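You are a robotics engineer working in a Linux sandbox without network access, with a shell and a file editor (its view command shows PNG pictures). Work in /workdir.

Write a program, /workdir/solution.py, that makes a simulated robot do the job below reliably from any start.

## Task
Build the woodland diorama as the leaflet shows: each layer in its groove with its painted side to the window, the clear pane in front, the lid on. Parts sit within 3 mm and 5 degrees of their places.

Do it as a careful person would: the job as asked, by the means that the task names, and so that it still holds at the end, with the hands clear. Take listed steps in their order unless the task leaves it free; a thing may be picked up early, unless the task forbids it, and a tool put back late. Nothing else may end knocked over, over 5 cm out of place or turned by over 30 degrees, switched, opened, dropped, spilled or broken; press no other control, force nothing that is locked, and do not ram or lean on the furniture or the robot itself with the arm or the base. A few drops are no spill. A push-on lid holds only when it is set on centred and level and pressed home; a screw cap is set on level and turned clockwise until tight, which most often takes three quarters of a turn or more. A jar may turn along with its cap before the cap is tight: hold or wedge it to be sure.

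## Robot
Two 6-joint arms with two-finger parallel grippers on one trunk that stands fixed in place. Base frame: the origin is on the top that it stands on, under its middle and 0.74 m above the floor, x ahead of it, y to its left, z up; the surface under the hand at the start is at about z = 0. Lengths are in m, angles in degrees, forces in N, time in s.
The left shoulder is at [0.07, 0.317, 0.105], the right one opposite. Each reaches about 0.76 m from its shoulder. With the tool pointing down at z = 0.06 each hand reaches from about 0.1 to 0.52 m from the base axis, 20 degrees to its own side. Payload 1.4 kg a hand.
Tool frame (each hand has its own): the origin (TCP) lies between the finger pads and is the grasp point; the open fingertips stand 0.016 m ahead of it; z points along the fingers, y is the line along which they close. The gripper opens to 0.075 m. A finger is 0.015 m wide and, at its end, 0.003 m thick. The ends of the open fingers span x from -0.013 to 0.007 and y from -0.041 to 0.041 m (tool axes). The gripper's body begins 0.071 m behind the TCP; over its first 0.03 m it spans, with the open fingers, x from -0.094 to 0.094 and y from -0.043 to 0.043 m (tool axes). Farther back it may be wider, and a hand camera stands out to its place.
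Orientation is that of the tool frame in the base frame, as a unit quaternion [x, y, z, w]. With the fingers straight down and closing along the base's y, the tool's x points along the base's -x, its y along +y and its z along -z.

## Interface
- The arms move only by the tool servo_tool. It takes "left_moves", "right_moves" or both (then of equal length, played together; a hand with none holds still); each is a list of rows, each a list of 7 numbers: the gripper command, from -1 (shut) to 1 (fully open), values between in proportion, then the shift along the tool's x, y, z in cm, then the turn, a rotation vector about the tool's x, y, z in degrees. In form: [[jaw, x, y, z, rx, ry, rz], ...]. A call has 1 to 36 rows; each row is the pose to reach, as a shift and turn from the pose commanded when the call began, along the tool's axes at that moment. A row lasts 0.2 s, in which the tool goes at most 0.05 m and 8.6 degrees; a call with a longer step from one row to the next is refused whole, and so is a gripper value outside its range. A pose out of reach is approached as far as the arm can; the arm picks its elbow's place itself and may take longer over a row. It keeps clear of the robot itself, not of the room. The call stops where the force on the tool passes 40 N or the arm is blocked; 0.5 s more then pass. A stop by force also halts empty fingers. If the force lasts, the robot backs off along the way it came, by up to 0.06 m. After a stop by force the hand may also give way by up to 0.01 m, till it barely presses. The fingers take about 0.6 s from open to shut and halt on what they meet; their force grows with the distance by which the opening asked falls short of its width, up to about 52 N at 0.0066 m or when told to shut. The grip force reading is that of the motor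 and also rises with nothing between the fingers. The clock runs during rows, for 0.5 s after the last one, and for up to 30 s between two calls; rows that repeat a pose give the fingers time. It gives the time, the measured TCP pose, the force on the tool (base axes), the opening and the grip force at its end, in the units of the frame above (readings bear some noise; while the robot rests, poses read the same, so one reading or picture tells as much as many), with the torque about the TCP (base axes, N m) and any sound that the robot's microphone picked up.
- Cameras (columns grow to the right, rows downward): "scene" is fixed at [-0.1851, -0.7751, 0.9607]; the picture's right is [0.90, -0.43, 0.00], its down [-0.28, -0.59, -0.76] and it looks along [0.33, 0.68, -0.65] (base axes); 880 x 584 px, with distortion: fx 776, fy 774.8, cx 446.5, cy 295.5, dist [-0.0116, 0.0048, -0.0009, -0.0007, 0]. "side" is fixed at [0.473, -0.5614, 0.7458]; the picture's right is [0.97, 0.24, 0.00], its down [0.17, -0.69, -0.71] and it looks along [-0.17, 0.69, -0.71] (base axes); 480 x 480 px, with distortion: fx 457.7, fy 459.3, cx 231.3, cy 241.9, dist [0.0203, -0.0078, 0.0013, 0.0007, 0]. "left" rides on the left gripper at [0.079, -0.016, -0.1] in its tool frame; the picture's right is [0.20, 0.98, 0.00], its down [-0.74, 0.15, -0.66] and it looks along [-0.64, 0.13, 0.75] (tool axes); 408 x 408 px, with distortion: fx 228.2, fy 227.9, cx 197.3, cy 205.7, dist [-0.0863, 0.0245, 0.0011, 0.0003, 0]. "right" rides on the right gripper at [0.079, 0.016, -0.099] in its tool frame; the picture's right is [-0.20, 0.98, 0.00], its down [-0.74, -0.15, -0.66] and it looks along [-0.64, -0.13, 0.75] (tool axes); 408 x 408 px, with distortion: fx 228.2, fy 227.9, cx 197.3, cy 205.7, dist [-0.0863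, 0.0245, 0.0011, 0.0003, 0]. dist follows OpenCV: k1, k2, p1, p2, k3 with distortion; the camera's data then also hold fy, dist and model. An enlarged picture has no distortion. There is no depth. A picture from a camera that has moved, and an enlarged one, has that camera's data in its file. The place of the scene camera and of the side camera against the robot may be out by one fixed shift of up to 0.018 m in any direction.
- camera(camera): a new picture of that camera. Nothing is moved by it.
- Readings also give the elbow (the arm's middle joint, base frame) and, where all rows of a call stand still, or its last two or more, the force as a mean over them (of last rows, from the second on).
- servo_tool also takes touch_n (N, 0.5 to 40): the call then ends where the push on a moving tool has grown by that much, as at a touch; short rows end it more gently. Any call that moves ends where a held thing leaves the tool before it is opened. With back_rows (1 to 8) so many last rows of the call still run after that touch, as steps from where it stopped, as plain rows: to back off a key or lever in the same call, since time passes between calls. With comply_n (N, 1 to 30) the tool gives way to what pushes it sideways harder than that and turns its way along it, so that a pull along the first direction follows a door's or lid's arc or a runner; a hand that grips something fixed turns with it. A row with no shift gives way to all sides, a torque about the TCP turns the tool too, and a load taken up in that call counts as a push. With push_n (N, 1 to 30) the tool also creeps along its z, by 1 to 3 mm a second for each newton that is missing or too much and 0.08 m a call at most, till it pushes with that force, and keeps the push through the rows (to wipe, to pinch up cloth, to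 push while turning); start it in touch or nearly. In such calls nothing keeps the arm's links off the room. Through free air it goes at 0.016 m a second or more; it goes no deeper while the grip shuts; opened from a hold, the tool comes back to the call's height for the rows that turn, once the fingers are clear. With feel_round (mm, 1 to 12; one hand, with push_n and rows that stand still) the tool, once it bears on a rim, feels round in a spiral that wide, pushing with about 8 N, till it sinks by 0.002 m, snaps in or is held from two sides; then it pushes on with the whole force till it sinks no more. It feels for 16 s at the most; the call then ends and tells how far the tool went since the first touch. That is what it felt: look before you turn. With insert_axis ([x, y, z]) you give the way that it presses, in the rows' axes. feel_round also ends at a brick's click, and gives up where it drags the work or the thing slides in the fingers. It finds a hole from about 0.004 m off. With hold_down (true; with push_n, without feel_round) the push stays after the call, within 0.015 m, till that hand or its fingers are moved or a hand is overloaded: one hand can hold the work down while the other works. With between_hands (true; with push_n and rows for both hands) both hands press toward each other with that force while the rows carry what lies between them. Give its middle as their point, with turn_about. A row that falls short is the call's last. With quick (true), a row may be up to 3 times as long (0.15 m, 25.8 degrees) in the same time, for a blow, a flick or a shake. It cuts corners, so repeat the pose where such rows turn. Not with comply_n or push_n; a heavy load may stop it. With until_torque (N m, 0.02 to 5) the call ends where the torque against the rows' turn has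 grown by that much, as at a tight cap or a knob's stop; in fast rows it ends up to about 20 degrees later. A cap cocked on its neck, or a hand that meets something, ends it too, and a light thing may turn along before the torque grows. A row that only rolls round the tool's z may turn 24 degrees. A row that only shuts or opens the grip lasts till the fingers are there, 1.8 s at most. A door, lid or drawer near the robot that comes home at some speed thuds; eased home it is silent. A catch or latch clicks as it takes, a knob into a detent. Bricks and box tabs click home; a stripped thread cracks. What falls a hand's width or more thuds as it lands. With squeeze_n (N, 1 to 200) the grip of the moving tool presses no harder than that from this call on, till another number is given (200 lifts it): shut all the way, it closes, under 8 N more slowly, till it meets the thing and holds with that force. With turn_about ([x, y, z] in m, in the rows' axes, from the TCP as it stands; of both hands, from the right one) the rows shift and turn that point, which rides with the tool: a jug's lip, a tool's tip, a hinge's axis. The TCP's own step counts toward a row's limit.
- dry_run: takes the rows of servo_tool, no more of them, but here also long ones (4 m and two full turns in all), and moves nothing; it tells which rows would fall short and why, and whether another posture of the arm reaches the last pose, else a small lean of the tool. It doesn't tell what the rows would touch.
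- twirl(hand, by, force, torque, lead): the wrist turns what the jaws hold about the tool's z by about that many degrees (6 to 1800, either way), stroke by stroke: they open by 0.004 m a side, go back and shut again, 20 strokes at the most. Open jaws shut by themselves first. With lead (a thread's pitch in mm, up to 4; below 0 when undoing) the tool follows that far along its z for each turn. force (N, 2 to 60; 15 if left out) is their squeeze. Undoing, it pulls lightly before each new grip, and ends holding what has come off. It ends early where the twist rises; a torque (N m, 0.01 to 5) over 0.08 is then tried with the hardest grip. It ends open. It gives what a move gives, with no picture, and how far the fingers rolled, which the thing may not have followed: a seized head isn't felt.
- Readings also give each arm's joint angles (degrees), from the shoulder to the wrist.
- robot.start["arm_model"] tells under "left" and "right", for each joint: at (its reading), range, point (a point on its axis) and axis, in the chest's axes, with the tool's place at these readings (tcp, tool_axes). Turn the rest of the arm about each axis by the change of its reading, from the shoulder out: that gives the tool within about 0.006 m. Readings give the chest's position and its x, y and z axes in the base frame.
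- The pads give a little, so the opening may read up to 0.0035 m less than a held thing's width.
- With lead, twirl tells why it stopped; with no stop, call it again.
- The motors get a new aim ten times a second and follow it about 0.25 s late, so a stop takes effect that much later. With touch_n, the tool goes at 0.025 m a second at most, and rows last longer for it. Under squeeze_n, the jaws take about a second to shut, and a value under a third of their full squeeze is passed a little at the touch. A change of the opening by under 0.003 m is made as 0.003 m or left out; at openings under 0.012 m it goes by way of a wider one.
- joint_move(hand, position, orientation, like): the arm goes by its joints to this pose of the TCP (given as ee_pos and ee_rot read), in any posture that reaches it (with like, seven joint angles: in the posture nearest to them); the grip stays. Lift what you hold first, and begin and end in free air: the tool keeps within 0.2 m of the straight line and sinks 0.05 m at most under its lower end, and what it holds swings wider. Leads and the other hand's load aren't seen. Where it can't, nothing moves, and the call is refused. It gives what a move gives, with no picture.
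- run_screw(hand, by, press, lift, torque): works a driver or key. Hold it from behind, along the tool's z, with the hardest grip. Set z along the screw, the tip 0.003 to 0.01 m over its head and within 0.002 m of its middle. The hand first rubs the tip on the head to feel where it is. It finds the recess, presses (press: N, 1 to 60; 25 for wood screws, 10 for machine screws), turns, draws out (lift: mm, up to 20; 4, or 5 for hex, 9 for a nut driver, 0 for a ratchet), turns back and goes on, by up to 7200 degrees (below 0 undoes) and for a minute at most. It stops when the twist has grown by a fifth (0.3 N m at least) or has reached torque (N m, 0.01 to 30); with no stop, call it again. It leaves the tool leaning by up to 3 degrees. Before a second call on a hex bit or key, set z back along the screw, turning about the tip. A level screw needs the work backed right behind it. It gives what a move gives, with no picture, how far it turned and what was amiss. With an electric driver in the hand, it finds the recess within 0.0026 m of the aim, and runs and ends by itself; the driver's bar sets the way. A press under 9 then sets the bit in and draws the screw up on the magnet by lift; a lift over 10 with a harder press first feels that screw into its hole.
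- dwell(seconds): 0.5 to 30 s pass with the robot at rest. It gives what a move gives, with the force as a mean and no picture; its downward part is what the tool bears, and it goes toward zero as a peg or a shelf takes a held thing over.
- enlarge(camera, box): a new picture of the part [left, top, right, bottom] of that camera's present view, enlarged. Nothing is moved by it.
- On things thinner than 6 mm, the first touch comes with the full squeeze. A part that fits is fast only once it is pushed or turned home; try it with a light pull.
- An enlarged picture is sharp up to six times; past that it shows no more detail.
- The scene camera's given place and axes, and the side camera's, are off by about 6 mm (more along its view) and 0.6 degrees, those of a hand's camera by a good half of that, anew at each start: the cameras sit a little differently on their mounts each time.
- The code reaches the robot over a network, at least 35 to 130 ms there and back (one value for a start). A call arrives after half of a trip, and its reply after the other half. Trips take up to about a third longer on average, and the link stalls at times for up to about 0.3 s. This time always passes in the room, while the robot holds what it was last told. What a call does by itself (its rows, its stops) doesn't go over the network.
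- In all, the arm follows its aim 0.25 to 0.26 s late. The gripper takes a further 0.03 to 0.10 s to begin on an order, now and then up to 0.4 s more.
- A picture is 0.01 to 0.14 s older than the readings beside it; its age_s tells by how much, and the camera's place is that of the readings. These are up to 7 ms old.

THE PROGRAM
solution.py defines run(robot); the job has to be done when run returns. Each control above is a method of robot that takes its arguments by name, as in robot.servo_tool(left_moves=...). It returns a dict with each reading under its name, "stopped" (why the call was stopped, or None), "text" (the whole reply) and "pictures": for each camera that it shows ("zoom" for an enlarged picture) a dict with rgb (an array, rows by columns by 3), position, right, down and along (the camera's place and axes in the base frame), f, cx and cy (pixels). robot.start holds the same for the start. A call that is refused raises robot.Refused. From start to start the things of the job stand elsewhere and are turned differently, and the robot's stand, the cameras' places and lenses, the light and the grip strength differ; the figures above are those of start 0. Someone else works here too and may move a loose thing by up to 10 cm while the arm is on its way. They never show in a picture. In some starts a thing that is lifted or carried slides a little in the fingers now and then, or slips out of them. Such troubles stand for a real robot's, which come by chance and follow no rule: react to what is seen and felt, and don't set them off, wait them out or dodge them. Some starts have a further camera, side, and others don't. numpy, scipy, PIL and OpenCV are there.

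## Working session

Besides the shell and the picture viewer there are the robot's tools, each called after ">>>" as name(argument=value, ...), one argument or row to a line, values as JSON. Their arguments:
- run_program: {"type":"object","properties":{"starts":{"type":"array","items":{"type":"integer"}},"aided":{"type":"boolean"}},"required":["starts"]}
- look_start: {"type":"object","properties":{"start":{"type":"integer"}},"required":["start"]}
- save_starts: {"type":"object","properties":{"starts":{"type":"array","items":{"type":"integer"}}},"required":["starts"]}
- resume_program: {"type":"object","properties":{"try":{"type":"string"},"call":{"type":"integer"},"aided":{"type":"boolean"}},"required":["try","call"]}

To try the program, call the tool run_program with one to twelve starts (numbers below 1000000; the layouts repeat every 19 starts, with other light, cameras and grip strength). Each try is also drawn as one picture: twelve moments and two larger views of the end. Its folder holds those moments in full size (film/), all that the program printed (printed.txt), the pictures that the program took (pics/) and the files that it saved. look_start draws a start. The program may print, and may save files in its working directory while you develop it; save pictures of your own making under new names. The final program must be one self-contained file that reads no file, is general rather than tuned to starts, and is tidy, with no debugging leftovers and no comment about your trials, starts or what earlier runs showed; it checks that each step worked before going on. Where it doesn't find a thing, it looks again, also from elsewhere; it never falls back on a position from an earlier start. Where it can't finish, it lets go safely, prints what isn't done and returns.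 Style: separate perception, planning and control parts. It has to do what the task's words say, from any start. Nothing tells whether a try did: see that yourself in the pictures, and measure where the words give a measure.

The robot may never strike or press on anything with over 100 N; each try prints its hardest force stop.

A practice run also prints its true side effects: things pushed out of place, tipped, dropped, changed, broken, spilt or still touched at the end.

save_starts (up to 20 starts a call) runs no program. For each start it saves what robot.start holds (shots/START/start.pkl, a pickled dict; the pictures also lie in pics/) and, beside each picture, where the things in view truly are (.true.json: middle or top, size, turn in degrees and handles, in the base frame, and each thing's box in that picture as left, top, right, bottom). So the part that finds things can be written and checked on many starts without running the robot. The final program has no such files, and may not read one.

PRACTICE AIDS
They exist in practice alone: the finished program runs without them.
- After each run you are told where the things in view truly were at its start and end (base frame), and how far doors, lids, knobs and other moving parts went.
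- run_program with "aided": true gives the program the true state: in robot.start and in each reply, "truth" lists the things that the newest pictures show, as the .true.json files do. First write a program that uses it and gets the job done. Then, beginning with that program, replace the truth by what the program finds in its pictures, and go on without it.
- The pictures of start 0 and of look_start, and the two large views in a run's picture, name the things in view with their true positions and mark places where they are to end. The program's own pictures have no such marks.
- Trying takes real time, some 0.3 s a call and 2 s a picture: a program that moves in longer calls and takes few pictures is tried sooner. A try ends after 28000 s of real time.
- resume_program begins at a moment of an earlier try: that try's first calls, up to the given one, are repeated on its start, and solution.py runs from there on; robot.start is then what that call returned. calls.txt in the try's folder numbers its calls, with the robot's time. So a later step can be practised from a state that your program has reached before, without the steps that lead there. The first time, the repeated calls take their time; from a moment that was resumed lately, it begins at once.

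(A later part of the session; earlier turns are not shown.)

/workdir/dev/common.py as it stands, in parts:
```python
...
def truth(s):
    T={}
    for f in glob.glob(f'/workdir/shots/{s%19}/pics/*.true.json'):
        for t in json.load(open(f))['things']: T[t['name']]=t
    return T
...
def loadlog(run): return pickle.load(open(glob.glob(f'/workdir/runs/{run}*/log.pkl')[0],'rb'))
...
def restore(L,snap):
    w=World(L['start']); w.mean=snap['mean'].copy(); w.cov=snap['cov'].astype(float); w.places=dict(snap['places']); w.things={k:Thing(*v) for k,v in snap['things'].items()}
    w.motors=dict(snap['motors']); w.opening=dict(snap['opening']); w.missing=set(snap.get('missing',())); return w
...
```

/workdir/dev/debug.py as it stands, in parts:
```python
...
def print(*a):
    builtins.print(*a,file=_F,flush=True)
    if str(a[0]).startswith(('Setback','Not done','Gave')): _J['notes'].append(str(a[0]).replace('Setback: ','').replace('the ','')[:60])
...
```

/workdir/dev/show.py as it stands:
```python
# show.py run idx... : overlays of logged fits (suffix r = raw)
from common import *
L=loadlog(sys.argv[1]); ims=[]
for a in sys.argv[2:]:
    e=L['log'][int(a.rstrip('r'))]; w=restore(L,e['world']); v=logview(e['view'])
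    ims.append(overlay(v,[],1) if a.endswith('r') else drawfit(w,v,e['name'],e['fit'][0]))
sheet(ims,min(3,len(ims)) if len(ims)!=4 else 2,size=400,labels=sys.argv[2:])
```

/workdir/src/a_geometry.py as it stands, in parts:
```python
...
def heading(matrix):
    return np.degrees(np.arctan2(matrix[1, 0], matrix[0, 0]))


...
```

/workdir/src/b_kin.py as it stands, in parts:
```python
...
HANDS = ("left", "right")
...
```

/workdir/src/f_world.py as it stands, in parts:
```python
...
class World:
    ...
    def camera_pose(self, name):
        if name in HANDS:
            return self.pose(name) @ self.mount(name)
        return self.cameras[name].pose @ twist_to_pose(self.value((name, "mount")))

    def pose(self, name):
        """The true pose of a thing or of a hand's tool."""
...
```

```bash
cd /workdir && cat src/f_world.py; cat > dev/t_hist.py <<'E'
# t_hist.py RUN step : believed poses through a log
from common import *
L=loadlog(sys.argv[1]); s=int(sys.argv[1].split('start')[1]); T=truth(s)
for n,t in T.items(): print(n,np.round(t['centre'],3),round(t['yaw'],1))
last=None
for i,e in enumerate(L['log'][:int(sys.argv[2])]):
    w=restore(L,e['world'])
    if e['fit'][0] is None: continue
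    row=' '.join(f"{n}{np.round(w.pose(n)[:3,3]*1000).astype(int)}{heading(w.pose(n)):.0f}" for n in ('rack','board') if n in w.things and n!=e['name'])
    cams=' '.join(f"{c}{np.round(w.camera_pose(c)[:3,3]*1000).astype(int)}" for c in w.cameras if c not in HANDS)
    if (row,cams)!=last and i%int(sys.argv[3])==0: print(i,e['view']['camera'],e['name'],row,cams)
    last=(row,cams)
E
export OMP_NUM_THREADS=1 OPENBLAS_NUM_THREADS=1; cd dev; python t_hist.py 041_start270 240 4
```

```text
# ======================================================================
# Perception: what is believed about the things, the arms and the cameras
# ======================================================================

Thing = namedtuple("Thing", "parent rest")

ON_TABLE = spread((25, 25, 0.2), (0.05, 0.05, 6))
IN_SLOT = spread((3, 0.5, 0.3), (1.5, 0.2, 0.5))
LET_GO = spread((0.7, 0.5, 5), (0.5, 1, 0.3))
SEATED = spread((0.7, 0.5, 0.3), (0.5, 0.2, 0.3))
PINCHED = spread((2, 0.3, 2), (0.3, 1, 0.4))
NUDGED = spread((2, 2, 0), (0, 0, 1))
ROUGHLY = spread(2, 2)
MODEL_ERROR = spread(0.2, 0.1)
GREAT_DOUBT = 0.014
JOINT_PLAY = np.array([0.15, 0.12, 0.15, 0.25, 0.25, 0.3])


class World:
    """One Kalman filter over the things' poses and the errors of the arms and cameras.

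    A thing rides on its parent: the table (None), another thing or a hand.
    """

    def __init__(self, start):
        self.mean, self.cov, self.places = np.zeros(0), np.zeros((0, 0)), {}
        self.things, self.motors, self.opening = {}, {}, {}
        self.missing, self.inspected = {"case", *SLOTS}, set()
        self.cameras = {name: View(name, picture) for name, picture in start["pictures"].items()}
        self.mounts = {hand: inverse(read_pose(start, hand)) @ self.cameras[hand].pose for hand in HANDS}
        for name in self.cameras:
            if name in HANDS:
                self.forget_bend(name)
            else:
                self.reset((name, "mount"), spread(13, 0.8))
        self.note_readings(start)

    def fork(self):
        """A copy that can come to believe something else. The cameras stay shared."""
        return copy.deepcopy(self, {id(self.cameras): self.cameras})

    def adopt(self, fork):
        vars(self).update(vars(fork))

    def forget_bend(self, hand):
        """Start afresh on how an arm and its camera differ from their readings."""
        self.reset((hand, "mount"), spread(3, 0.4))
        self.reset((hand, "offset"), [1.2, 1.5, 2, 2, 2, 2])
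        self.reset((hand, "sag"), [0, 0.12, 0.2, 0.5, 0.5, 0.5])
        self.reset((hand, "slack"), [0, 0.2, 0.2, 0.4, 0.4, 0.4])
        self.reset((hand, "play"), JOINT_PLAY)

    def reset(self, key, deviations):
        """Start some unknowns afresh, at zero."""
        if key not in self.places:
            self.places[key] = len(self.mean) + np.arange(len(deviations))
            self.mean, self.cov = np.pad(self.mean, (0, len(deviations))), np.pad(self.cov, (0, len(deviations)))
        self.fade(key, np.zeros(len(deviations)), deviations)

    def fade(self, key, keep, deviations):
        """Keep only a share of what is known about some unknowns, and add doubt."""
        place = self.places[key]
        self.mean[place] *= keep
        self.cov[:, place] *= keep
        self.cov[place] *= keep[:, None]
        self.cov[place, place] += np.square(deviations)

    def doubt(self, name, deviations):
        self.fade(name, np.ones(6), deviations)

    def doubt_grip(self, name):
        """A held part may have slid between the fingers, or swung about the pinch."""
        pinch = self.relative(self.things[name].parent, name) @ shift(z=PINCH)
        slides = spread((1.5, 0.5, 1.5), (2, 6, 4)) if name not in LAYERS else spread((3, 0.1, 3), (0.1, 5, 0.1))
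        twists = np.array([pose_to_twist(pinch @ twist_to_pose(slide) @ inverse(pinch)) for slide in np.diag(slides / 100)])
        self.cov[np.ix_(self.places[name], self.places[name])] += 1e4 * twists.T @ twists

    def value(self, key):
        return self.mean[self.places[key]]

    def note_readings(self, readings):
        for hand in HANDS:
            motors = solve_joints(hand, read_pose(readings, hand))
            keep = np.exp(-np.abs(motors - self.motors.get(hand, motors)) / 20)
            self.fade((hand, "play"), keep, JOINT_PLAY * np.sqrt(1 - keep ** 2))
            self.motors[hand], self.opening[hand] = motors, round(readings[hand + "_width"], 3)

    def bend(self, hand, joints):
        """What the true joint angles have more than the motors read."""
        torques = gravity_torques(hand, joints)
        return (self.value((hand, "offset")) + self.value((hand, "play")) + self.value((hand, "sag")) * torques
                + self.value((hand, "slack")) * np.tanh(torques / 0.05))

    def joints(self, hand):
        return self.motors[hand] + self.bend(hand, self.motors[hand])

    def motors_for(self, hand, joints):
        return joints - self.bend(hand, joints - self.bend(hand, joints))

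    def mount(self, hand):
        return self.mounts[hand] @ twist_to_pose(self.value((hand, "mount")))

    def camera_pose(self, name):
        if name in HANDS:
            return self.pose(name) @ self.mount(name)
        return self.cameras[name].pose @ twist_to_pose(self.value((name, "mount")))

    def pose(self, name):
        """The true pose of a thing or of a hand's tool."""
        if name is None:
            return np.eye(4)
        if name in HANDS:
            return tool_pose(name, self.joints(name))
        thing = self.things[name]
        return self.pose(thing.parent) @ thing.rest @ twist_to_pose(self.value(name))

    def relative(self, name, base):
        return inverse(self.pose(base)) @ self.pose(name)

    def put(self, name, parent, rest, deviations):
        self.things[name] = Thing(parent, rest)
        self.inspected.discard(name)
        self.reset(name, deviations)

    def move(self, name, change):
        """Believe a thing to be a known step away, and keep all that was learnt."""
        (parent, rest), learnt = self.things[name], twist_to_pose(self.value(name))
        self.things[name] = Thing(parent, rest @ learnt @ change @ inverse(learnt))
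        return self

    @contextmanager
    def lacking(self, name):
        """For a while, a thing may be anywhere."""
        thing = self.things.pop(name)
        self.missing.add(name)
        try:
            yield
        finally:
            self.things[name] = thing
            self.missing.discard(name)

    def outline(self, name):
        return apply(self.pose(name), FALLEN_MODELS.get(name, MODELS[name]).bounds)

    def middle(self, name):
        return self.outline(name).mean(0)

    def off_seat(self, name):
        """How far a part's lower corners are from their places, in the case's axes."""
        return apply(self.relative(name, "case"), MODELS[name].feet) - apply(SEATS[name], MODELS[name].feet)

    def holder(self, name):
        parent = self.things[name].parent
        return parent if parent in HANDS else None

    def riders(self, name):
        return [other for other, thing in self.things.items() if thing.parent == name]

    def bodies(self, without):
        return [(MODELS[name], self.pose(name)) for name in self.things if name != without]

    def robot_balls(self, hand):
        return np.concatenate(arm_balls(hand, self.joints(hand), gripper_balls(hand, self.opening[hand])))

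    def sight(self, view, name):
        """What a view should show of a thing and of what rides on it."""
        back = inverse(self.pose(name))
        bodies = {other: (MODELS[other], back @ self.pose(other)) for other in self.things}
        members = [bodies.pop(other) for other in [name] + self.riders(name)]
        balls = np.concatenate([POLE_BALLS] + [self.robot_balls(hand) for hand in HANDS])
        return Sight(view, members, list(bodies.values()), move_balls(inverse(self.camera_pose(view.camera)), balls))

    def in_camera(self, camera, name):
        return lambda: inverse(self.camera_pose(camera)) @ self.pose(name)

    def fit(self, view, name, quick=False):
        expected, _, cov = self.sensitivity(self.in_camera(view.camera, name))
        if not quick and name in PITCHES and np.sqrt(cov[0, 0] + cov[1, 1]) > GREAT_DOUBT:
            return fit_widely(self.sight(view, name), expected, cov, PITCHES[name])
        return fit_edges(self.sight(view, name), expected, cov)

    def sensitivity(self, measure):
        """A pose that depends on the unknowns, how its twist changes with them, and its covariance."""
        expected = measure()
        back, slopes = inverse(expected), np.zeros((6, len(self.mean)))
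        for place in self.places.values():
            kept = self.mean[place]
            self.mean[place] = kept + 1e-5
            matters = np.abs(measure() - expected).max() > 1e-12
            for index, nudge in zip(place, np.eye(6) * 1e-5) if matters else ():
                self.mean[place] = kept + nudge
                slopes[:, index] = (back @ measure())[(0, 1, 2, 2, 0, 1), (3, 3, 3, 1, 2, 0)] / 1e-5
            self.mean[place] = kept
        return expected, slopes, slopes @ self.cov @ slopes.T + np.diag(MODEL_ERROR ** 2)

    def learn(self, measure, fit):
        """Take in a fit that began from the present belief about a pose."""
        before = self.mean.copy()
        for _ in range(2):
            expected, slopes, prior = self.sensitivity(measure)
            gain = self.cov @ slopes.T @ np.linalg.inv(prior)
            self.mean = before + gain @ (pose_to_twist(inverse(expected) @ fit.pose) + slopes @ (self.mean - before))
        weight = np.linalg.solve(np.eye(6) + fit.information @ prior, fit.information)
        self.cov = self.cov - self.cov @ slopes.T @ weight @ slopes @ self.cov
        self.cov = (self.cov + self.cov.T) / 2


def read_pose(readings, hand):
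    return pose(readings[hand + "_ee_pos"], Rotation.from_quat(readings[hand + "_ee_rot"]).as_matrix())
diorama case [ 0.396 -0.097  0.082] 99.0
blue sky layer [0.304 0.103 0.058] -105.0
purple mountain layer [0.174 0.138 0.058] -105.0
teal hill layer [ 0.226 -0.435  0.058] -87.0
green fir layer [0.392 0.081 0.058] -105.0
yellow fence layer [0.261 0.115 0.058] -105.0
red toadstool layer [0.348 0.092 0.058] -105.0
black bough layer [0.217 0.126 0.058] -105.0
clear pane [ 0.184 -0.437  0.058] -87.0
skylight lid [ 0.348 -0.429  0.036] -87.0
lid board [ 0.306 -0.431  0.014] -87.0
ledger paper pad [0.58  0.31  0.006] -93.0
layer rack [0.283 0.109 0.014] -105.0
floral paper pad [ 0.58  -0.575  0.006] -88.0
0 scene case  scene[ -589 -1569  1548] side[  567 -1339  1234]
44 side board  scene[ -582 -1562  1548] side[  556 -1329  1217]
60 left leaflet board[ 361 -449    0]-86 scene[ -581 -1562  1548] side[  553 -1331  1220]
72 right leaflet rack[305 111   0]-104 board[ 367 -452    0]-86 scene[ -580 -1560  1548] side[  555 -1334  1221]
88 right rack board[ 350 -452    0]-86 scene[ -588 -1563  1548] side[  541 -1332  1220]
100 left rack board[ 316 -437    0]-87 scene[ -595 -1565  1549] side[  529 -1331  1220]
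108 right board rack[288 117   0]-105 scene[ -593 -1561  1548] side[  532 -1327  1219]
116 right leaflet rack[288 118   0]-104 board[ 320 -432    0]-87 scene[ -593 -1560  1548] side[  532 -1326  1219]
132 scene rack board[ 318 -429    0]-86 scene[ -589 -1565  1549] side[  539 -1324  1219]
148 side rack board[ 320 -441    0]-86 scene[ -579 -1569  1554] side[  536 -1324  1219]
164 right board rack[282 116   0]-104 scene[ -579 -1568  1554] side[  536 -1323  1214]
172 left leaflet rack[282 116   0]-104 board[ 320 -440    0]-86 scene[ -578 -1569  1554] side[  536 -1323  1214]
180 scene case rack[282 115   0]-104 board[ 322 -440    0]-86 scene[ -576 -1572  1540] side[  535 -1323  1214]
184 scene rack board[ 322 -440    0]-86 scene[ -576 -1572  1540] side[  535 -1323  1214]
204 right leaflet rack[282 115   0]-104 board[ 322 -442    0]-86 scene[ -578 -1576  1538] side[  536 -1324  1214]
216 left leaflet rack[149 144   0]-103 board[ 321 -442    0]-86 scene[ -576 -1579  1538] side[  538 -1324  1214]
228 scene rack board[ 321 -442    0]-86 scene[ -573 -1581  1541] side[  538 -1324  1214]
```

```bash
cd /workdir; awk '/fit#200 /,/fit#300 /' runs/041_start270/debug.txt | cut -c1-130 | grep -v "case 0\.\|leaflet"
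```

```text
search_site ['case'] t=152.4 real=386 call=35
      call36 right rows36 lag [-0.1  0.   0.2  0.5  1.3  1.4] strain 3.4 F [1.1, 0.0, 1.5] w 0.0 
      call37 right rows8 lag [ 0.1  0.2 -0.1 -0.1  0.7  0.3] strain 2.1 F [-0.4, -0.5, 0.8] w 0.0 
    fit#202 right rack 0.39 n910 c0.44/800 [ 0.1  5.3  1.3 -0.2  0.  -0.5]
    fit#203 right board 0.56 n78 c0.65/23 [ 6.5 -2.2 -0.2 -0.3 -0.5 -0.2]
    fit#209 right rack 0.62 n285 c0.71/284 [10.  -0.4  5.1 -0.3  0.4  6.9]
    fit#210 right rack 0.00 n0 c-1.00/0 [0. 0. 0. 0. 0. 0.]
    fit#211 right rack 0.00 n0 c-1.00/0 [0. 0. 0. 0. 0. 0.]
    fit#212 right rack 0.47 n308 c0.54/333 [ -5.1 -18.7   0.2   0.    0.   16.8]
    fit#213 right rack 0.68 n101 c0.72/119 [ 13.2 -45.6   4.3  -0.2   0.3   6.3]
      call39 left rows10 lag [ 0.2 -0.2  0.3  0.4 -1.   0.9] strain 2.9 F [2.0, 0.0, 1.5] w 0.0 
    fit#214 left rack 0.67 n89 c0.85/97 [ 5.1 -2.5 -1.5  1.1  0.1  0.4]
    fit#215 left board 0.63 n359 c0.88/246 [-4.2 -0.9 -7.2  0.   0.4  0. ]
    fit#221 scene rack 0.11 n323 c0.14/417 [-3.1  4.  -0.3 -0.1  0.1 -0.4]
    fit#222 scene board 0.72 n411 c0.62/633 [-1.1  1.  -1.6  0.3 -0.1  0. ]
    fit#228 scene rack 0.23 n700 c0.35/900 [ 4.2 14.3  0.2  0.   0.   3.4]
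    fit#229 scene rack 0.00 n0 c-1.00/0 [0. 0. 0. 0. 0. 0.]
    fit#230 scene rack 0.00 n0 c-1.00/0 [0. 0. 0. 0. 0. 0.]
    fit#231 scene rack 0.00 n0 c-1.00/0 [0. 0. 0. 0. 0. 0.]
    fit#232 side rack 0.16 n637 c0.54/894 [ 4.7 -3.2  2.9  0.1  0.1  0.4]
    fit#233 side board 0.17 n816 c0.51/626 [ 2.4 -0.7  2.3  0.1 -0.1 -0.1]
    fit#239 side rack 0.25 n1086 c0.35/1065 [  0.  -35.   -0.7   0.    0.    4.4]
    fit#240 side rack 0.14 n823 c0.66/948 [-8.6  5.7  0.4  0.   0.  -4.6]
    fit#241 side rack 0.24 n904 c0.13/1167 [ 2.1 -9.9 -0.2  0.   0.   3.5]
    fit#242 side rack 0.20 n620 c0.66/1145 [  7.6 -21.    0.5   0.    0.  -16.7]
    fit#243 side board 0.46 n760 c0.71/619 [-11.2  -5.5  -3.    0.    0.1  -5.1]
    fit#244 side board 0.29 n490 c0.43/468 [  7.5 -27.9   0.1   0.    0.    3.8]
    fit#245 side board 0.34 n429 c0.56/371 [-39.5   7.6  -0.1   0.    0.   14. ]
    fit#246 side board 0.24 n1046 c0.24/847 [-2.9  1.2 -1.2  0.   0.   4.1]
  FIND#2 case OnGround 4 score 0.06 middle [401.6 -96.   81.7] y [-0.89, 0.46, 0.03] z [-0.46, -0.89, -0.06]
      call43 right rows15 lag [ 0.   0.3 -0.6  0.8 -0.5  0.4] strain 1.4 F [-0.5, 0.2, -1.5] w 0.0 
    fit#247 right rack 0.00 n0 c-1.00/0 [0. 0. 0. 0. 0. 0.]
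    fit#248 right board 0.00 n0 c-1.00/0 [0. 0. 0. 0. 0. 0.]
      call45 left rows13 lag [-0.1  0.1  0.1 -0.6  0.4 -0.7] strain 2.4 F [-1.0, 0.5, -0.4] w 0.0 
    fit#254 left rack 0.00 n0 c-1.00/0 [0. 0. 0. 0. 0. 0.]
    fit#255 left board 0.81 n40 c0.89/26 [-4.1 -1.9 -6.3  0.1  0.4 -0.3]
    fit#261 scene rack 0.20 n35 c0.09/26 [-3.3  4.1  0.3 -0.1  0.1 -0.4]
    fit#262 scene board 0.00 n0 c-1.00/0 [0. 0. 0. 0. 0. 0.]
    fit#268 side rack 0.24 n160 c0.65/197 [ 0.4 -0.9  0.4  0.   0.   0.1]
    fit#269 side board 0.00 n0 c-1.00/0 [0. 0. 0. 0. 0. 0.]
    fit#275 side rack 0.34 n135 c0.61/273 [36.  -3.9  0.1  0.   0.   5.3]
    fit#276 side rack 0.27 n112 c0.70/135 [ -3.  -16.7   0.    0.    0.   -2. ]
    fit#277 side rack 0.40 n236 c0.63/345 [12.1  1.2 -0.3  0.1  0.   4.4]
    fit#278 side rack 0.23 n245 c0.40/396 [ 6.3 19.2  0.4  0.   0.  -4.5]
  FIND#3 case OnGround 8 score 0.04 middle [ 400.4 -100.5   82.6] y [0.87, -0.49, -0.01] z [-0.49, -0.86, -0.13]
      call51 left rows6 lag [-0.  -0.5  0.4 -0.9 -0.5  0.2] strain 3.1 F [1.3, -0.1, 0.8] w 0.0 
    fit#282 left rack 0.71 n161 c0.91/189 [-3.2  3.  -1.7  0.5  0.  -0.5]
    fit#283 left board 0.76 n128 c0.96/148 [-2.2  1.6 -3.9  0.2  0.3  0. ]
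      call53 left rows11 lag [-0.1 -0.2  0.1  0.5  0.6  0.5] strain 3.0 F [0.5, 0.5, 0.9] w 0.0 
    fit#285 left rack 0.29 n745 c0.44/1025 [-0.7  3.7  1.2  0.6  0.1 -0.1]
    fit#287 left board 0.00 n0 c-1.00/0 [0. 0. 0. 0. 0. 0.]
    fit#289 left rack 0.52 n730 c0.24/1159 [-2.1 -6.6  0.4 -0.2 -0.1 -3.9]
    fit#290 left rack 0.68 n528 c0.71/1109 [-7.6 -7.   0.4  0.2  0.1 -3.9]
    fit#291 left rack 0.55 n374 c0.67/1301 [-9.6 -4.9  0.2  0.1  0.   6.2]
    fit#292 left rack 0.17 n995 c0.40/964 [ 4.9  2.8  0.   0.   0.  -1.7]
    fit#293 left rack 0.68 n528 c0.71/1089 [-7.7 -7.1  0.4  0.2  0.1 -3.9]
      call55 left rows17 lag [-0.   0.1 -0.1 -0.5  0.4  0.3] strain 3.0 F [0.2, 0.1, -0.1] w 0.0 
    fit#295 scene rack 0.42 n364 c0.39/355 [-2.2  3.7 -0.8  0.   0.1 -0.3]
    fit#296 scene board 0.71 n463 c0.62/656 [-0.2  0.   0.   0.   0.   0. ]
```

```bash
cd /workdir/dev; export OMP_NUM_THREADS=1 OPENBLAS_NUM_THREADS=1; python t_hist.py 041_start270 420 1 | awk '$1>=280' | cut -c1-100 | head -50; python show.py 041_start270 100 202 209 285 293 295
```

```text
diorama case [ 0.396 -0.097  0.082] 99.0
blue sky layer [0.304 0.103 0.058] -105.0
purple mountain layer [0.174 0.138 0.058] -105.0
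teal hill layer [ 0.226 -0.435  0.058] -87.0
green fir layer [0.392 0.081 0.058] -105.0
yellow fence layer [0.261 0.115 0.058] -105.0
red toadstool layer [0.348 0.092 0.058] -105.0
black bough layer [0.217 0.126 0.058] -105.0
clear pane [ 0.184 -0.437  0.058] -87.0
skylight lid [ 0.348 -0.429  0.036] -87.0
lid board [ 0.306 -0.431  0.014] -87.0
ledger paper pad [0.58  0.31  0.006] -93.0
layer rack [0.283 0.109 0.014] -105.0
floral paper pad [ 0.58  -0.575  0.006] -88.0
280 left case rack[150 142   0]-103 board[ 320 -445    0]-86 scene[ -578 -1580  1541] side[  533 -13
281 left case rack[151 140   0]-103 board[ 319 -447    0]-86 scene[ -582 -1580  1541] side[  530 -13
282 left rack board[ 319 -447    0]-86 scene[ -582 -1580  1541] side[  530 -1328  1215]
283 left board rack[152 141   0]-104 scene[ -582 -1580  1542] side[  530 -1328  1215]
284 left leaflet rack[152 141   0]-104 board[ 319 -446    0]-86 scene[ -582 -1579  1542] side[  530 
285 left rack board[ 319 -445    0]-86 scene[ -581 -1581  1542] side[  534 -1325  1215]
286 left case rack[152 140   0]-104 board[ 319 -445    0]-86 scene[ -581 -1581  1542] side[  534 -13
287 left board rack[152 140   0]-104 scene[ -582 -1581  1542] side[  534 -1325  1215]
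288 left leaflet rack[152 140   0]-104 board[ 318 -445    0]-86 scene[ -582 -1581  1542] side[  534 
289 left rack board[ 318 -445    0]-86 scene[ -582 -1580  1542] side[  534 -1325  1215]
294 scene case rack[280 110   0]-104 board[ 318 -445    0]-86 scene[ -582 -1581  1542] side[  534 -1
295 scene rack board[ 318 -445    0]-86 scene[ -582 -1581  1542] side[  534 -1325  1215]
296 scene board rack[280 110   0]-104 scene[ -582 -1581  1542] side[  534 -1325  1215]
297 scene leaflet rack[280 110   0]-104 board[ 318 -445    0]-86 scene[ -581 -1581  1542] side[  534
298 scene case rack[280 110   0]-104 board[ 318 -445    0]-86 scene[ -582 -1579  1541] side[  535 -1
302 scene rack board[ 318 -445    0]-86 scene[ -582 -1579  1541] side[  535 -1325  1215]
306 side case rack[280 110   0]-104 board[ 318 -445    0]-86 scene[ -582 -1579  1541] side[  535 -13
307 side rack board[ 318 -445    0]-86 scene[ -582 -1579  1541] side[  535 -1325  1215]
308 side board rack[280 110   0]-104 scene[ -582 -1579  1541] side[  535 -1325  1215]
309 side leaflet rack[280 110   0]-104 board[ 318 -445    0]-86 scene[ -582 -1579  1541] side[  535 
310 side case rack[280 110   0]-104 board[ 318 -445    0]-86 scene[ -582 -1579  1541] side[  535 -13
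314 side rack board[ 318 -445    0]-86 scene[ -582 -1579  1541] side[  535 -1325  1213]
318 side board rack[280 110   0]-104 scene[ -582 -1579  1541] side[  535 -1325  1213]
323 left case rack[280 110   0]-104 board[ 335 -445    0]-86 scene[ -582 -1580  1541] side[  534 -13
324 left rack board[ 335 -445    0]-86 scene[ -582 -1580  1541] side[  534 -1326  1216]
325 left board rack[281 109   0]-104 scene[ -583 -1579  1541] side[  533 -1326  1216]
326 left leaflet rack[281 109   0]-104 board[ 335 -444    0]-86 scene[ -583 -1579  1541] side[  534 
327 left rack board[ 335 -444    0]-86 scene[ -583 -1579  1541] side[  534 -1326  1215]
328 left case rack[281 109   0]-104 board[ 335 -444    0]-86 scene[ -584 -1579  1541] side[  533 -13
329 left board rack[282 109   0]-104 scene[ -585 -1579  1541] side[  533 -1326  1216]
330 left leaflet rack[282 109   0]-104 board[ 335 -444    0]-86 scene[ -585 -1579  1541] side[  533 
331 right case rack[283 108   0]-104 board[ 334 -445    0]-86 scene[ -582 -1580  1542] side[  534 -1
332 right rack board[ 334 -445    0]-86 scene[ -583 -1580  1542] side[  533 -1326  1216]
333 right board rack[284 108   0]-104 scene[ -583 -1580  1542] side[  533 -1326  1216]
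334 right leaflet rack[284 108   0]-104 board[ 334 -444    0]-86 scene[ -583 -1580  1542] side[  533
335 right board rack[284 108   0]-104 scene[ -583 -1580  1542] side[  533 -1326  1216]
```

View /workdir/v/a.png

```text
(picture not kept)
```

```bash
cd /workdir; awk '/fit#318 /,/Setback/' runs/041_start270/debug.txt | cut -c1-130 | grep -v "leaflet" | grep -v "^      call" | head -150
```

```text
    fit#318 side board 0.53 n780 c0.62/617 [-6.2  2.6 -2.   0.   0.  -5.5]
    fit#319 side board 0.19 n591 c0.17/763 [89.2 -6.   0.2  0.   0.  -3.9]
    fit#320 side board 0.43 n150 c0.21/211 [-16.3 -28.6  -0.3   0.1   0.   -8.4]
    fit#321 side board 0.06 n478 c0.17/585 [-1.7 53.7  0.2  0.   0.  -4.1]
    fit#322 side board 0.53 n780 c0.62/638 [-6.3  2.6 -2.   0.   0.  -5.5]
    fit#323 left case 0.66 n133 c0.96/221 [-2.7  3.3 -1.3  0.4  0.2 -0.4]
    fit#324 left rack 0.75 n411 c0.83/622 [ 2.2  3.9 -1.6  0.1  0.1 -0.2]
    fit#325 left board 0.53 n112 c0.80/127 [-1.2  0.5  0.   0.1 -0.1 -0.3]
    fit#327 left rack 0.72 n861 c0.78/1103 [-4.3  1.8  0.2  0.8  0.7 -0.1]
    fit#328 left case 0.59 n66 c0.93/203 [ 1.2 -1.6  0.5  0.3  0.1 -0.4]
    fit#329 left board 0.00 n0 c-1.00/0 [0. 0. 0. 0. 0. 0.]
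    fit#331 right case 0.63 n247 c0.90/182 [-3.1  1.3 -4.4 -0.5  0.7  0.5]
    fit#332 right rack 0.72 n331 c0.78/364 [-0.5  4.2 -0.2 -0.2  0.  -0.6]
    fit#333 right board 0.13 n155 c0.55/109 [-1.   0.4 -1.3  0.   0.1 -0.1]
    fit#335 right board 0.45 n352 c0.48/378 [-23.9   4.8  -0.1  -0.1   0.   11.7]
    fit#336 right board 0.23 n636 c0.23/569 [-19.2  76.3  -0.1   0.    0.   12.4]
    fit#337 right board 0.21 n404 c0.45/412 [-59.1 -11.    0.    0.    0.    1.1]
    fit#338 right board 0.43 n112 c0.30/77 [  7.2 -90.9  -0.3  -0.1   0.   -3.3]
    fit#339 right board 0.18 n447 c0.34/456 [-6.6  0.8 -0.9  0.1  0.6  0.1]
    fit#340 right case 0.00 n0 c-1.00/0 [0. 0. 0. 0. 0. 0.]
    fit#341 right rack 0.00 n0 c-1.00/0 [0. 0. 0. 0. 0. 0.]
    fit#343 right board 0.72 n498 c0.66/529 [ 6.1  5.1 -2.1 -0.5  0.2  3.5]
    fit#344 right board 0.48 n463 c0.53/590 [ 0.2  7.2 -2.6  0.3 -0.3 -6.7]
    fit#345 right board 0.37 n381 c0.38/517 [ 4.8 -2.4 -2.8  0.3 -0.1  3.9]
    fit#346 right board 0.32 n582 c0.46/597 [ 7.3  7.4 -1.5  0.1 -0.1 -6.4]
    fit#347 right board 0.72 n497 c0.67/522 [ 6.1  5.1 -2.1 -0.5  0.2  3.4]
    fit#348 scene case 0.42 n504 c0.54/162 [0.3 0.2 0.2 0.  0.  0.1]
    fit#349 scene rack 0.43 n210 c0.50/217 [-0.4  0.8 -0.5  0.   0.  -0.1]
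    fit#350 scene board 0.68 n465 c0.58/671 [ 9.6 -0.3 -0.6  0.1  0.   0. ]
    fit#352 scene case 0.07 n255 c0.47/189 [22.   8.6  0.   0.   0.  -4.8]
    fit#353 scene case 0.07 n151 c0.49/190 [-27.5   4.5   0.    0.    0.    0.9]
    fit#354 scene case 0.35 n232 c0.51/184 [-14.    2.5   0.    0.    0.   -3.3]
    fit#355 scene case 0.06 n521 c0.39/254 [ 36.2 -36.1  -0.1   0.    0.   -1.7]
    fit#356 scene rack 0.28 n757 c0.39/1050 [ 1.8 15.   0.   0.   0.   1.7]
    fit#357 scene rack 0.10 n597 c0.16/1216 [-11.2 -22.9   0.2   0.    0.    4.2]
    fit#358 scene rack 0.02 n520 c0.18/717 [  1.7 -28.9   0.1   0.    0.    0.1]
    fit#359 scene rack 0.32 n540 c0.12/1530 [1.4 2.  0.  0.  0.  8.4]
    fit#360 side case 0.49 n357 c0.80/235 [ 1.1  0.7 -0.1  0.   0.   0. ]
    fit#361 side rack 0.25 n184 c0.72/138 [ 0.9 -0.8  0.4  0.   0.   0.1]
    fit#362 side board 0.20 n851 c0.52/616 [ 1.6 -0.4  0.8  0.   0.  -0.1]
    fit#364 side case 0.32 n472 c0.73/238 [ -2.6 -46.6   0.    0.    0.    2.9]
    fit#365 side case 0.31 n547 c0.76/225 [21.2 67.2  0.1  0.   0.   8.1]
    fit#366 side case 0.12 n184 c0.45/214 [68.2 15.8  0.1  0.   0.   3.8]
    fit#367 side case 0.10 n577 c0.40/283 [-18.   10.7   0.    0.    0.    3. ]
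    fit#368 side rack 0.11 n363 c0.13/1739 [66.  10.7 -0.2  0.   0.   6.6]
    fit#369 side rack 0.07 n584 c0.15/1272 [ 11.3 -28.6   0.    0.    0.    3. ]
    fit#370 side rack 0.06 n556 c0.14/1417 [ 0.5 13.9  0.2  0.   0.   1.9]
    fit#371 side rack 0.06 n577 c0.14/1273 [  9.1 -40.4  -0.2   0.    0.    3.1]
    fit#372 side board 0.52 n780 c0.62/599 [-7.2  1.9 -1.2  0.   0.  -5.7]
    fit#373 side board 0.09 n412 c0.17/730 [-77.3 -10.6  -0.2   0.    0.    6.3]
    fit#374 side board 0.07 n482 c0.14/656 [-9.4 50.7  0.   0.   0.  -3.3]
    fit#375 side board 0.13 n913 c0.17/750 [ 6.6 79.5  0.2  0.   0.  -2.8]
    fit#376 side board 0.53 n779 c0.59/645 [-7.3  1.9 -1.1  0.   0.  -5.7]
    fit#377 right case 0.73 n134 c0.93/247 [17.7  5.2 11.6  2.8 -1.9 -2.7]
    fit#378 right rack 0.75 n96 c0.79/108 [-0.8 -0.3  0.3  0.6  0.   0.2]
    fit#379 right board 0.20 n591 c0.34/602 [-2.3  2.2 -3.7  0.2  0.4  0. ]
    fit#381 right board 0.65 n621 c0.70/555 [-1.9 -1.9  2.5 -0.1 -0.3  2.3]
    fit#382 right board 0.59 n401 c0.79/304 [4.5 0.6 1.2 0.1 0.1 2.3]
    fit#383 right board 0.55 n293 c0.57/195 [ 7.4 -5.5  0.8 -0.1  0.1  2.4]
    fit#384 right board 0.26 n516 c0.24/519 [-36.4  50.8   0.    0.    0.   -2.1]
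    fit#385 right board 0.65 n620 c0.67/544 [-1.9 -1.9  2.5 -0.1 -0.3  2.3]
    fit#386 right board 0.45 n692 c0.45/624 [-4.8  3.1  3.5  0.5  0.3  0.9]
    fit#387 right case 0.00 n0 c-1.00/0 [0. 0. 0. 0. 0. 0.]
    fit#388 right rack 0.00 n0 c-1.00/0 [0. 0. 0. 0. 0. 0.]
    fit#390 right board 0.71 n759 c0.56/652 [-0.3  3.3 -3.2 -1.2  0.5  3.8]
    fit#391 right board 0.50 n559 c0.55/634 [-6.8 -1.8 -2.9  0.5  0.1 -6.2]
    fit#392 right board 0.35 n403 c0.40/501 [10.1  0.4 -5.7  0.8 -0.2  3.2]
    fit#393 right board 0.38 n577 c0.51/650 [ 2.3 11.7 -2.8  0.4 -0.3 -6.6]
    fit#394 right board 0.71 n759 c0.58/688 [-0.3  3.3 -3.2 -1.2  0.5  3.8]
    fit#395 scene case 0.45 n513 c0.62/147 [0.4 0.4 0.  0.  0.  0.1]
    fit#396 scene rack 0.46 n222 c0.52/224 [-0.2  0.5 -0.5  0.1  0.  -0.1]
    fit#397 scene board 0.41 n465 c0.42/626 [ 3.5 -2.2  0.1  0.   0.  -0.2]
    fit#399 scene case 0.08 n210 c0.48/188 [26.2 -7.2  0.   0.   0.   5.9]
    fit#400 scene case 0.09 n154 c0.49/186 [-30.   16.6  -0.1   0.    0.   -3.7]
    fit#401 scene case 0.35 n222 c0.53/179 [-13.1   3.    0.    0.    0.   -3. ]
    fit#402 scene case 0.07 n472 c0.41/249 [ 38.8 -45.5  -0.1   0.    0.   -4. ]
    fit#403 scene rack 0.29 n792 c0.35/1084 [ -8.1 -11.5   0.    0.    0.    4.8]
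    fit#404 scene rack 0.09 n334 c0.18/912 [ -4.4 -62.3   0.4   0.    0.    4.1]
    fit#405 scene rack 0.03 n553 c0.18/737 [  0.9 -10.5   0.    0.    0.   -0.6]
    fit#406 scene rack 0.31 n537 c0.12/1520 [4.5 1.4 0.  0.  0.  8.4]
    fit#407 scene board 0.70 n463 c0.61/631 [ 3.9 -4.5 -0.1  0.1  0.   3.9]
    fit#408 scene board 0.13 n1035 c0.15/758 [ -5.4 -48.6  -0.1   0.    0.   -2.1]
    fit#409 scene board 0.21 n980 c0.15/740 [ -2.3 -24.4   0.    0.    0.  -11. ]
    fit#410 scene board 0.16 n785 c0.15/715 [  3.1   3.1   0.    0.    0.  -10.5]
    fit#411 scene board 0.71 n463 c0.57/650 [ 3.9 -4.5 -0.1  0.1  0.   3.9]
    fit#412 side case 0.52 n334 c0.87/235 [0.7 0.4 0.2 0.  0.  0. ]
    fit#413 side rack 0.22 n185 c0.59/127 [ 1.  -0.8  0.2  0.   0.   0.1]
    fit#414 side board 0.20 n868 c0.54/601 [ 1.1 -0.3  0.5  0.   0.  -0.1]
    fit#416 side rack 0.28 n559 c0.15/1724 [-73.8   2.1   0.3   0.    0.   -3.1]
    fit#417 side rack 0.06 n581 c0.15/1227 [21.1 -0.2  0.3  0.   0.   3.2]
    fit#418 side rack 0.06 n559 c0.12/1468 [19.  -2.1 -0.2  0.   0.   2.2]
    fit#419 side rack 0.05 n580 c0.15/1271 [ 35.9 -31.2   0.2   0.    0.    3.6]
    fit#420 side board 0.52 n780 c0.60/615 [-6.9  1.7 -0.9  0.   0.  -5.4]
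    fit#421 side board 0.11 n378 c0.16/742 [-75.4 -53.7  -0.7   0.    0.    6.5]
    fit#422 side board 0.06 n482 c0.15/604 [-12.6  50.6  -0.1   0.    0.   -4.1]
    fit#423 side board 0.13 n805 c0.17/723 [ 3.7 76.7  0.2  0.   0.  -2.2]
    fit#424 side board 0.52 n780 c0.62/641 [-6.9  1.6 -0.9  0.   0.  -5.5]
    fit#425 right case 0.63 n270 c0.92/221 [17.5  0.4 12.7  2.8 -2.7 -2.8]
    fit#426 right rack 0.66 n94 c0.82/240 [-1.5  0.9 -0.1  0.5  0.2 -0.2]
    fit#427 right board 0.30 n346 c0.49/349 [-3.7  0.3 -3.8  0.1  0.3 -0.1]
    fit#429 right board 0.41 n197 c0.50/308 [-27.5   4.3  -0.2   0.    0.   13.4]
    fit#430 right board 0.79 n291 c0.90/245 [-3.8 -2.2  2.4  0.2 -0.2  4.2]
    fit#431 right board 0.74 n232 c0.91/221 [-3.1  1.8  1.8  0.   0.2  3.7]
    fit#432 right board 0.47 n55 c0.17/134 [-13.  -35.2  -0.1   0.   -0.1  19.8]
    fit#433 right board 0.79 n291 c0.89/252 [-3.8 -2.2  2.4  0.2 -0.2  4.2]
    fit#434 right board 0.69 n308 c0.52/645 [-4.  -8.3 -1.3 -0.7 -0.4 -0.5]
    fit#435 right case 0.68 n201 c0.91/30 [-1.   0.4 -0.2  0.   0.1  0. ]
    fit#436 right rack 0.58 n80 c0.83/95 [ 0.9 -1.3 -0.6  0.1  0.   0.2]
    fit#438 scene rack 0.35 n277 c0.60/386 [-0.4  0.3 -0.3  0.   0.   0. ]
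    fit#439 scene board 0.32 n408 c0.58/654 [ 0.5  0.4 -0.3  0.2  0.   0.3]
    fit#440 side rack 0.14 n762 c0.60/863 [-0.7  0.4 -0.5  0.   0.  -0.1]
    fit#441 side board 0.10 n766 c0.47/647 [ 0.1 -0.9  0.5  0.   0.  -0.1]
   board None [ 316.9 -433.3    0.1    0.     0.   -86.4]
   lid board [ 0. 42.  8.  0.  0.  0.]
   rack None [ 372.    87.9    0.1    0.    -0.1 -104. ]
   case None [429.  -41.7  90.6  93.2  57.4 -88.4]
   yellow layer rack [   0.  -112.5    8.     0.     0.     0. ]
   blue layer rack [  0.  -67.5   8.    0.    0.    0. ]
   red layer rack [  0.  -22.5   8.    0.    0.    0. ]
   green layer rack [ 0.  22.5  8.   0.   0.   0. ]
   black layer rack [  0.   67.5   8.    0.    0.  180. ]
   purple layer rack [  0.  112.5   8.    0.    0.  180. ]
   clear pane board [   0. -122.    8.    0.    0.    0.]
   teal layer board [  0. -80.   8.   0.   0.   0.]
    fit#442 scene case 0.38 n205 c0.70/47 [ 3.   4.3  3.9 -0.9  2.1  1.5]
    fit#443 right case 0.46 n595 c0.73/267 [ 1.8  0.2 -2.1  0.2 -0.5 -0.2]
    fit#444 left case 0.30 n130 c0.90/225 [-6.9  6.6  0.9  0.4  0.1  1.4]
    fit#445 side case 0.37 n409 c0.72/270 [2.5 1.3 2.9 0.5 1.9 1.9]
    fit#446 scene case 0.40 n182 c0.77/35 [ 2.6  2.6  3.1 -0.7  1.5  3.1]
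    fit#447 right case 0.50 n594 c0.76/283 [ 1.9  0.1 -2.   0.1 -0.5 -0.2]
    fit#448 left case 0.61 n119 c0.94/230 [-6.8 12.9  1.7 -0.4 -0.4  4.1]
    fit#449 side case 0.38 n424 c0.77/281 [ 1.  -3.9  3.2  0.3 -0.2 -0.4]
    fit#450 scene case 0.71 n128 c0.96/24 [ 2.8  6.3  4.3 -0.9  2.4 -0.6]
    fit#451 right case 0.67 n521 c0.83/283 [-3.3 -6.3 -5.1  0.3 -0.7 -0.4]
    fit#452 left case 0.61 n125 c0.97/215 [-3.   0.8 -3.3  0.2 -1.4  0.6]
    fit#453 side case 0.31 n408 c0.80/273 [ 0.5  0.1  0.5 -0.1 -0.1  0.1]
    fit#454 scene case 0.49 n127 c0.82/32 [ 1.4 -5.9  0.2  0.   1.2  5.9]
    fit#455 right case 0.51 n562 c0.78/288 [-1.2 -0.8 -2.  -0.3  0.4 -0.4]
    fit#456 left case 0.61 n125 c0.97/222 [  1.1 -10.8   2.4  -0.1  -0.6  -1.5]
    fit#457 side case 0.34 n410 c0.83/271 [ 2.6  3.5 -0.1 -0.2  0.2  0.2]
    fit#458 scene case 0.39 n70 c0.49/35 [0.4 0.4 0.5 1.  0.  1.2]
    fit#459 right case 0.48 n501 c0.73/283 [ 0.2 -0.8 -2.1 -0.3  0.1 -0.3]
    fit#460 left case 0.47 n130 c0.96/204 [ 12.3 -12.3   3.3  -0.1  -0.8  -3.5]
    fit#461 side case 0.52 n402 c0.85/275 [ 3.8 -1.3  5.  -0.1  2.1  1.7]
    fit#462 scene case 0.40 n189 c0.64/41 [-3.1 -4.5  3.9  0.9 -2.2  1.3]
    fit#463 right case 0.47 n597 c0.73/271 [-1.9 -0.2 -2.  -0.1  0.6 -0.2]
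    fit#464 left case 0.27 n100 c0.84/263 [ 2.  -2.2  1.8 -0.3  0.3  0.9]
    fit#465 side case 0.39 n388 c0.71/257 [-2.1  0.3  3.9 -1.2 -3.9  3.2]
    fit#466 scene case 0.48 n157 c0.75/43 [-3.  -6.2  3.9  1.  -2.4 -0.5]
    fit#467 right case 0.52 n590 c0.75/274 [-2.  -0.1 -2.2 -0.1  0.4 -0.2]
```

```bash
cd /workdir; grep -n "def merit" -A12 src/e_edges.py; grep -n "def colour_match" -A22 src/e_edges.py; grep -n "LOOKALIKES\|^PITCHES\|^SLIDES\|^WAYS_UP" src/c_kit.py; grep -n "def fit_edges" -A40 src/e_edges.py; ls runs/*/log.pkl | wc -l
```

```text
86:    def merit(self, fit):
87-        return fit.score * fit.count / (fit.count + 10) + np.r_[self.colour_match(fit.pose), 0].mean()
88-
89-
90-def each_likeness(materials, tones):
91-    result = np.ones(tones.shape[:-1])
92-    for material in set(materials) - {BACKGROUND}:
93-        result[materials == material] = likeness(tones[materials == material], material)
94-    return result
95-
96-
97-class Edges:
98-    """For each visible mark, the likeliest edges of the picture to either side of it."""
80:    def colour_match(self, in_camera, changes=np.eye(4)):
81-        """How well the picture's colours suit the members, point by point and for each small change of their pose."""
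82-        points, materials = self.surface(in_camera)
83-        pixels = self.view.pixels(np.moveaxis(apply(in_camera @ changes, points), -2, 0))
84-        return each_likeness(materials, tone(sample(self.view.smooth, pixels)))
85-
86-    def merit(self, fit):
87-        return fit.score * fit.count / (fit.count + 10) + np.r_[self.colour_match(fit.pose), 0].mean()
88-
89-
90-def each_likeness(materials, tones):
91-    result = np.ones(tones.shape[:-1])
92-    for material in set(materials) - {BACKGROUND}:
93-        result[materials == material] = likeness(tones[materials == material], material)
94-    return result
95-
96-
97-class Edges:
98-    """For each visible mark, the likeliest edges of the picture to either side of it."""
99-
100-    def __init__(self, sight, in_camera, cov, choices=6):
101-        view = sight.view
102-        index, materials = sight.borders(in_camera)
30:PITCHES = {"case": GROOVE_PITCH, **dict.fromkeys(SLOTS, SLOT_PITCH)}
31:CASE_LOOKALIKES = [shift(y=grooves * GROOVE_PITCH) @ turn("z", way) for way in (0, 180) for grooves in range(-2, 3)]
32:RACK_LOOKALIKES = [shift(y=slots * SLOT_PITCH) for slots in range(-2, 3)]
34:SLIDES = shift(np.linspace(-0.025, 0.025, 11))
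35:WAYS_UP = shift(z=LAYER_HEIGHT / 2) @ turn("y", [0, 180]) @ shift(z=-LAYER_HEIGHT / 2)
151:def fit_edges(sight, expected, cov, start=None, open_share=1.0):
152-    """The pose in the camera's frame at which the members' edges meet the picture's."""
153-    found = expected if start is None else start
154-    for _ in range(5):
155-        edges = Edges(sight, found, cov * open_share ** 2)
156-        if edges.count < 8:
157-            return Fit(expected, np.zeros((6, 6)), 0.0, 0)
158-        trials = RANDOM.normal(size=(min(4 * edges.reach, 120), 6)) @ np.linalg.cholesky(cov).T * 1.2 * open_share
159-        trials[0] = 0
160-        twist, information, score = edges.settle(trials, pose_to_twist(inverse(found) @ expected), np.linalg.inv(cov))
161-        found = found @ twist_to_pose(twist)
162-        moved = np.abs(edges.slopes @ twist).max()
163-        if moved < 1.5 * edges.noise:
164-            break
165-        open_share *= min(0.5, max(moved, 6) / edges.reach)
166-    return Fit(found, information, score, edges.count)
167-
168-
169-def fit_widely(sight, expected, cov, pitch):
170-    """In great doubt, edges get mistaken for their neighbours: go by the colours first, and hop on while that helps."""
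171-    draws = np.r_[np.zeros((1, 6)), RANDOM.normal(0, 1.6, (400, 6))]
172-    changes = np.array([twist_to_pose(twist) for twist in draws @ np.linalg.cholesky(cov).T])
173-    match = sight.colour_match(expected, changes)
174-    starts = expected @ changes[[0, np.argmax(match.sum(0) - len(match) * np.square(draws).sum(1) / 300)]]
175-    best, best_merit = None, -1.0
176-    for _ in range(5):
177-        fits = [fit_edges(sight, expected, cov, start, 0.5 if best else 0.8) for start in starts]
178-        merits = [sight.merit(fit) for fit in fits]
179-        if max(merits) < best_merit + 0.02:
180-            break
181-        best, best_merit = fits[np.argmax(merits)], max(merits)
182-        starts = [best.pose @ twist_to_pose(cov[:, :3] @ np.linalg.solve(cov[:3, :3], (0, hop, 0))) for hop in (0, *both(pitch))]
183-    return best
184-
185-
186-# ======================================================================
187-# Perception: searching the whole table for a thing
188-# ======================================================================
189-
190-CELL, LEVEL, YAW_STEP = 0.006, 0.0125, 10
191-GRID_X, GRID_Y = np.arange(-0.26, 1.06, CELL), np.arange(-1.02, 1.02, CELL)
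158
```

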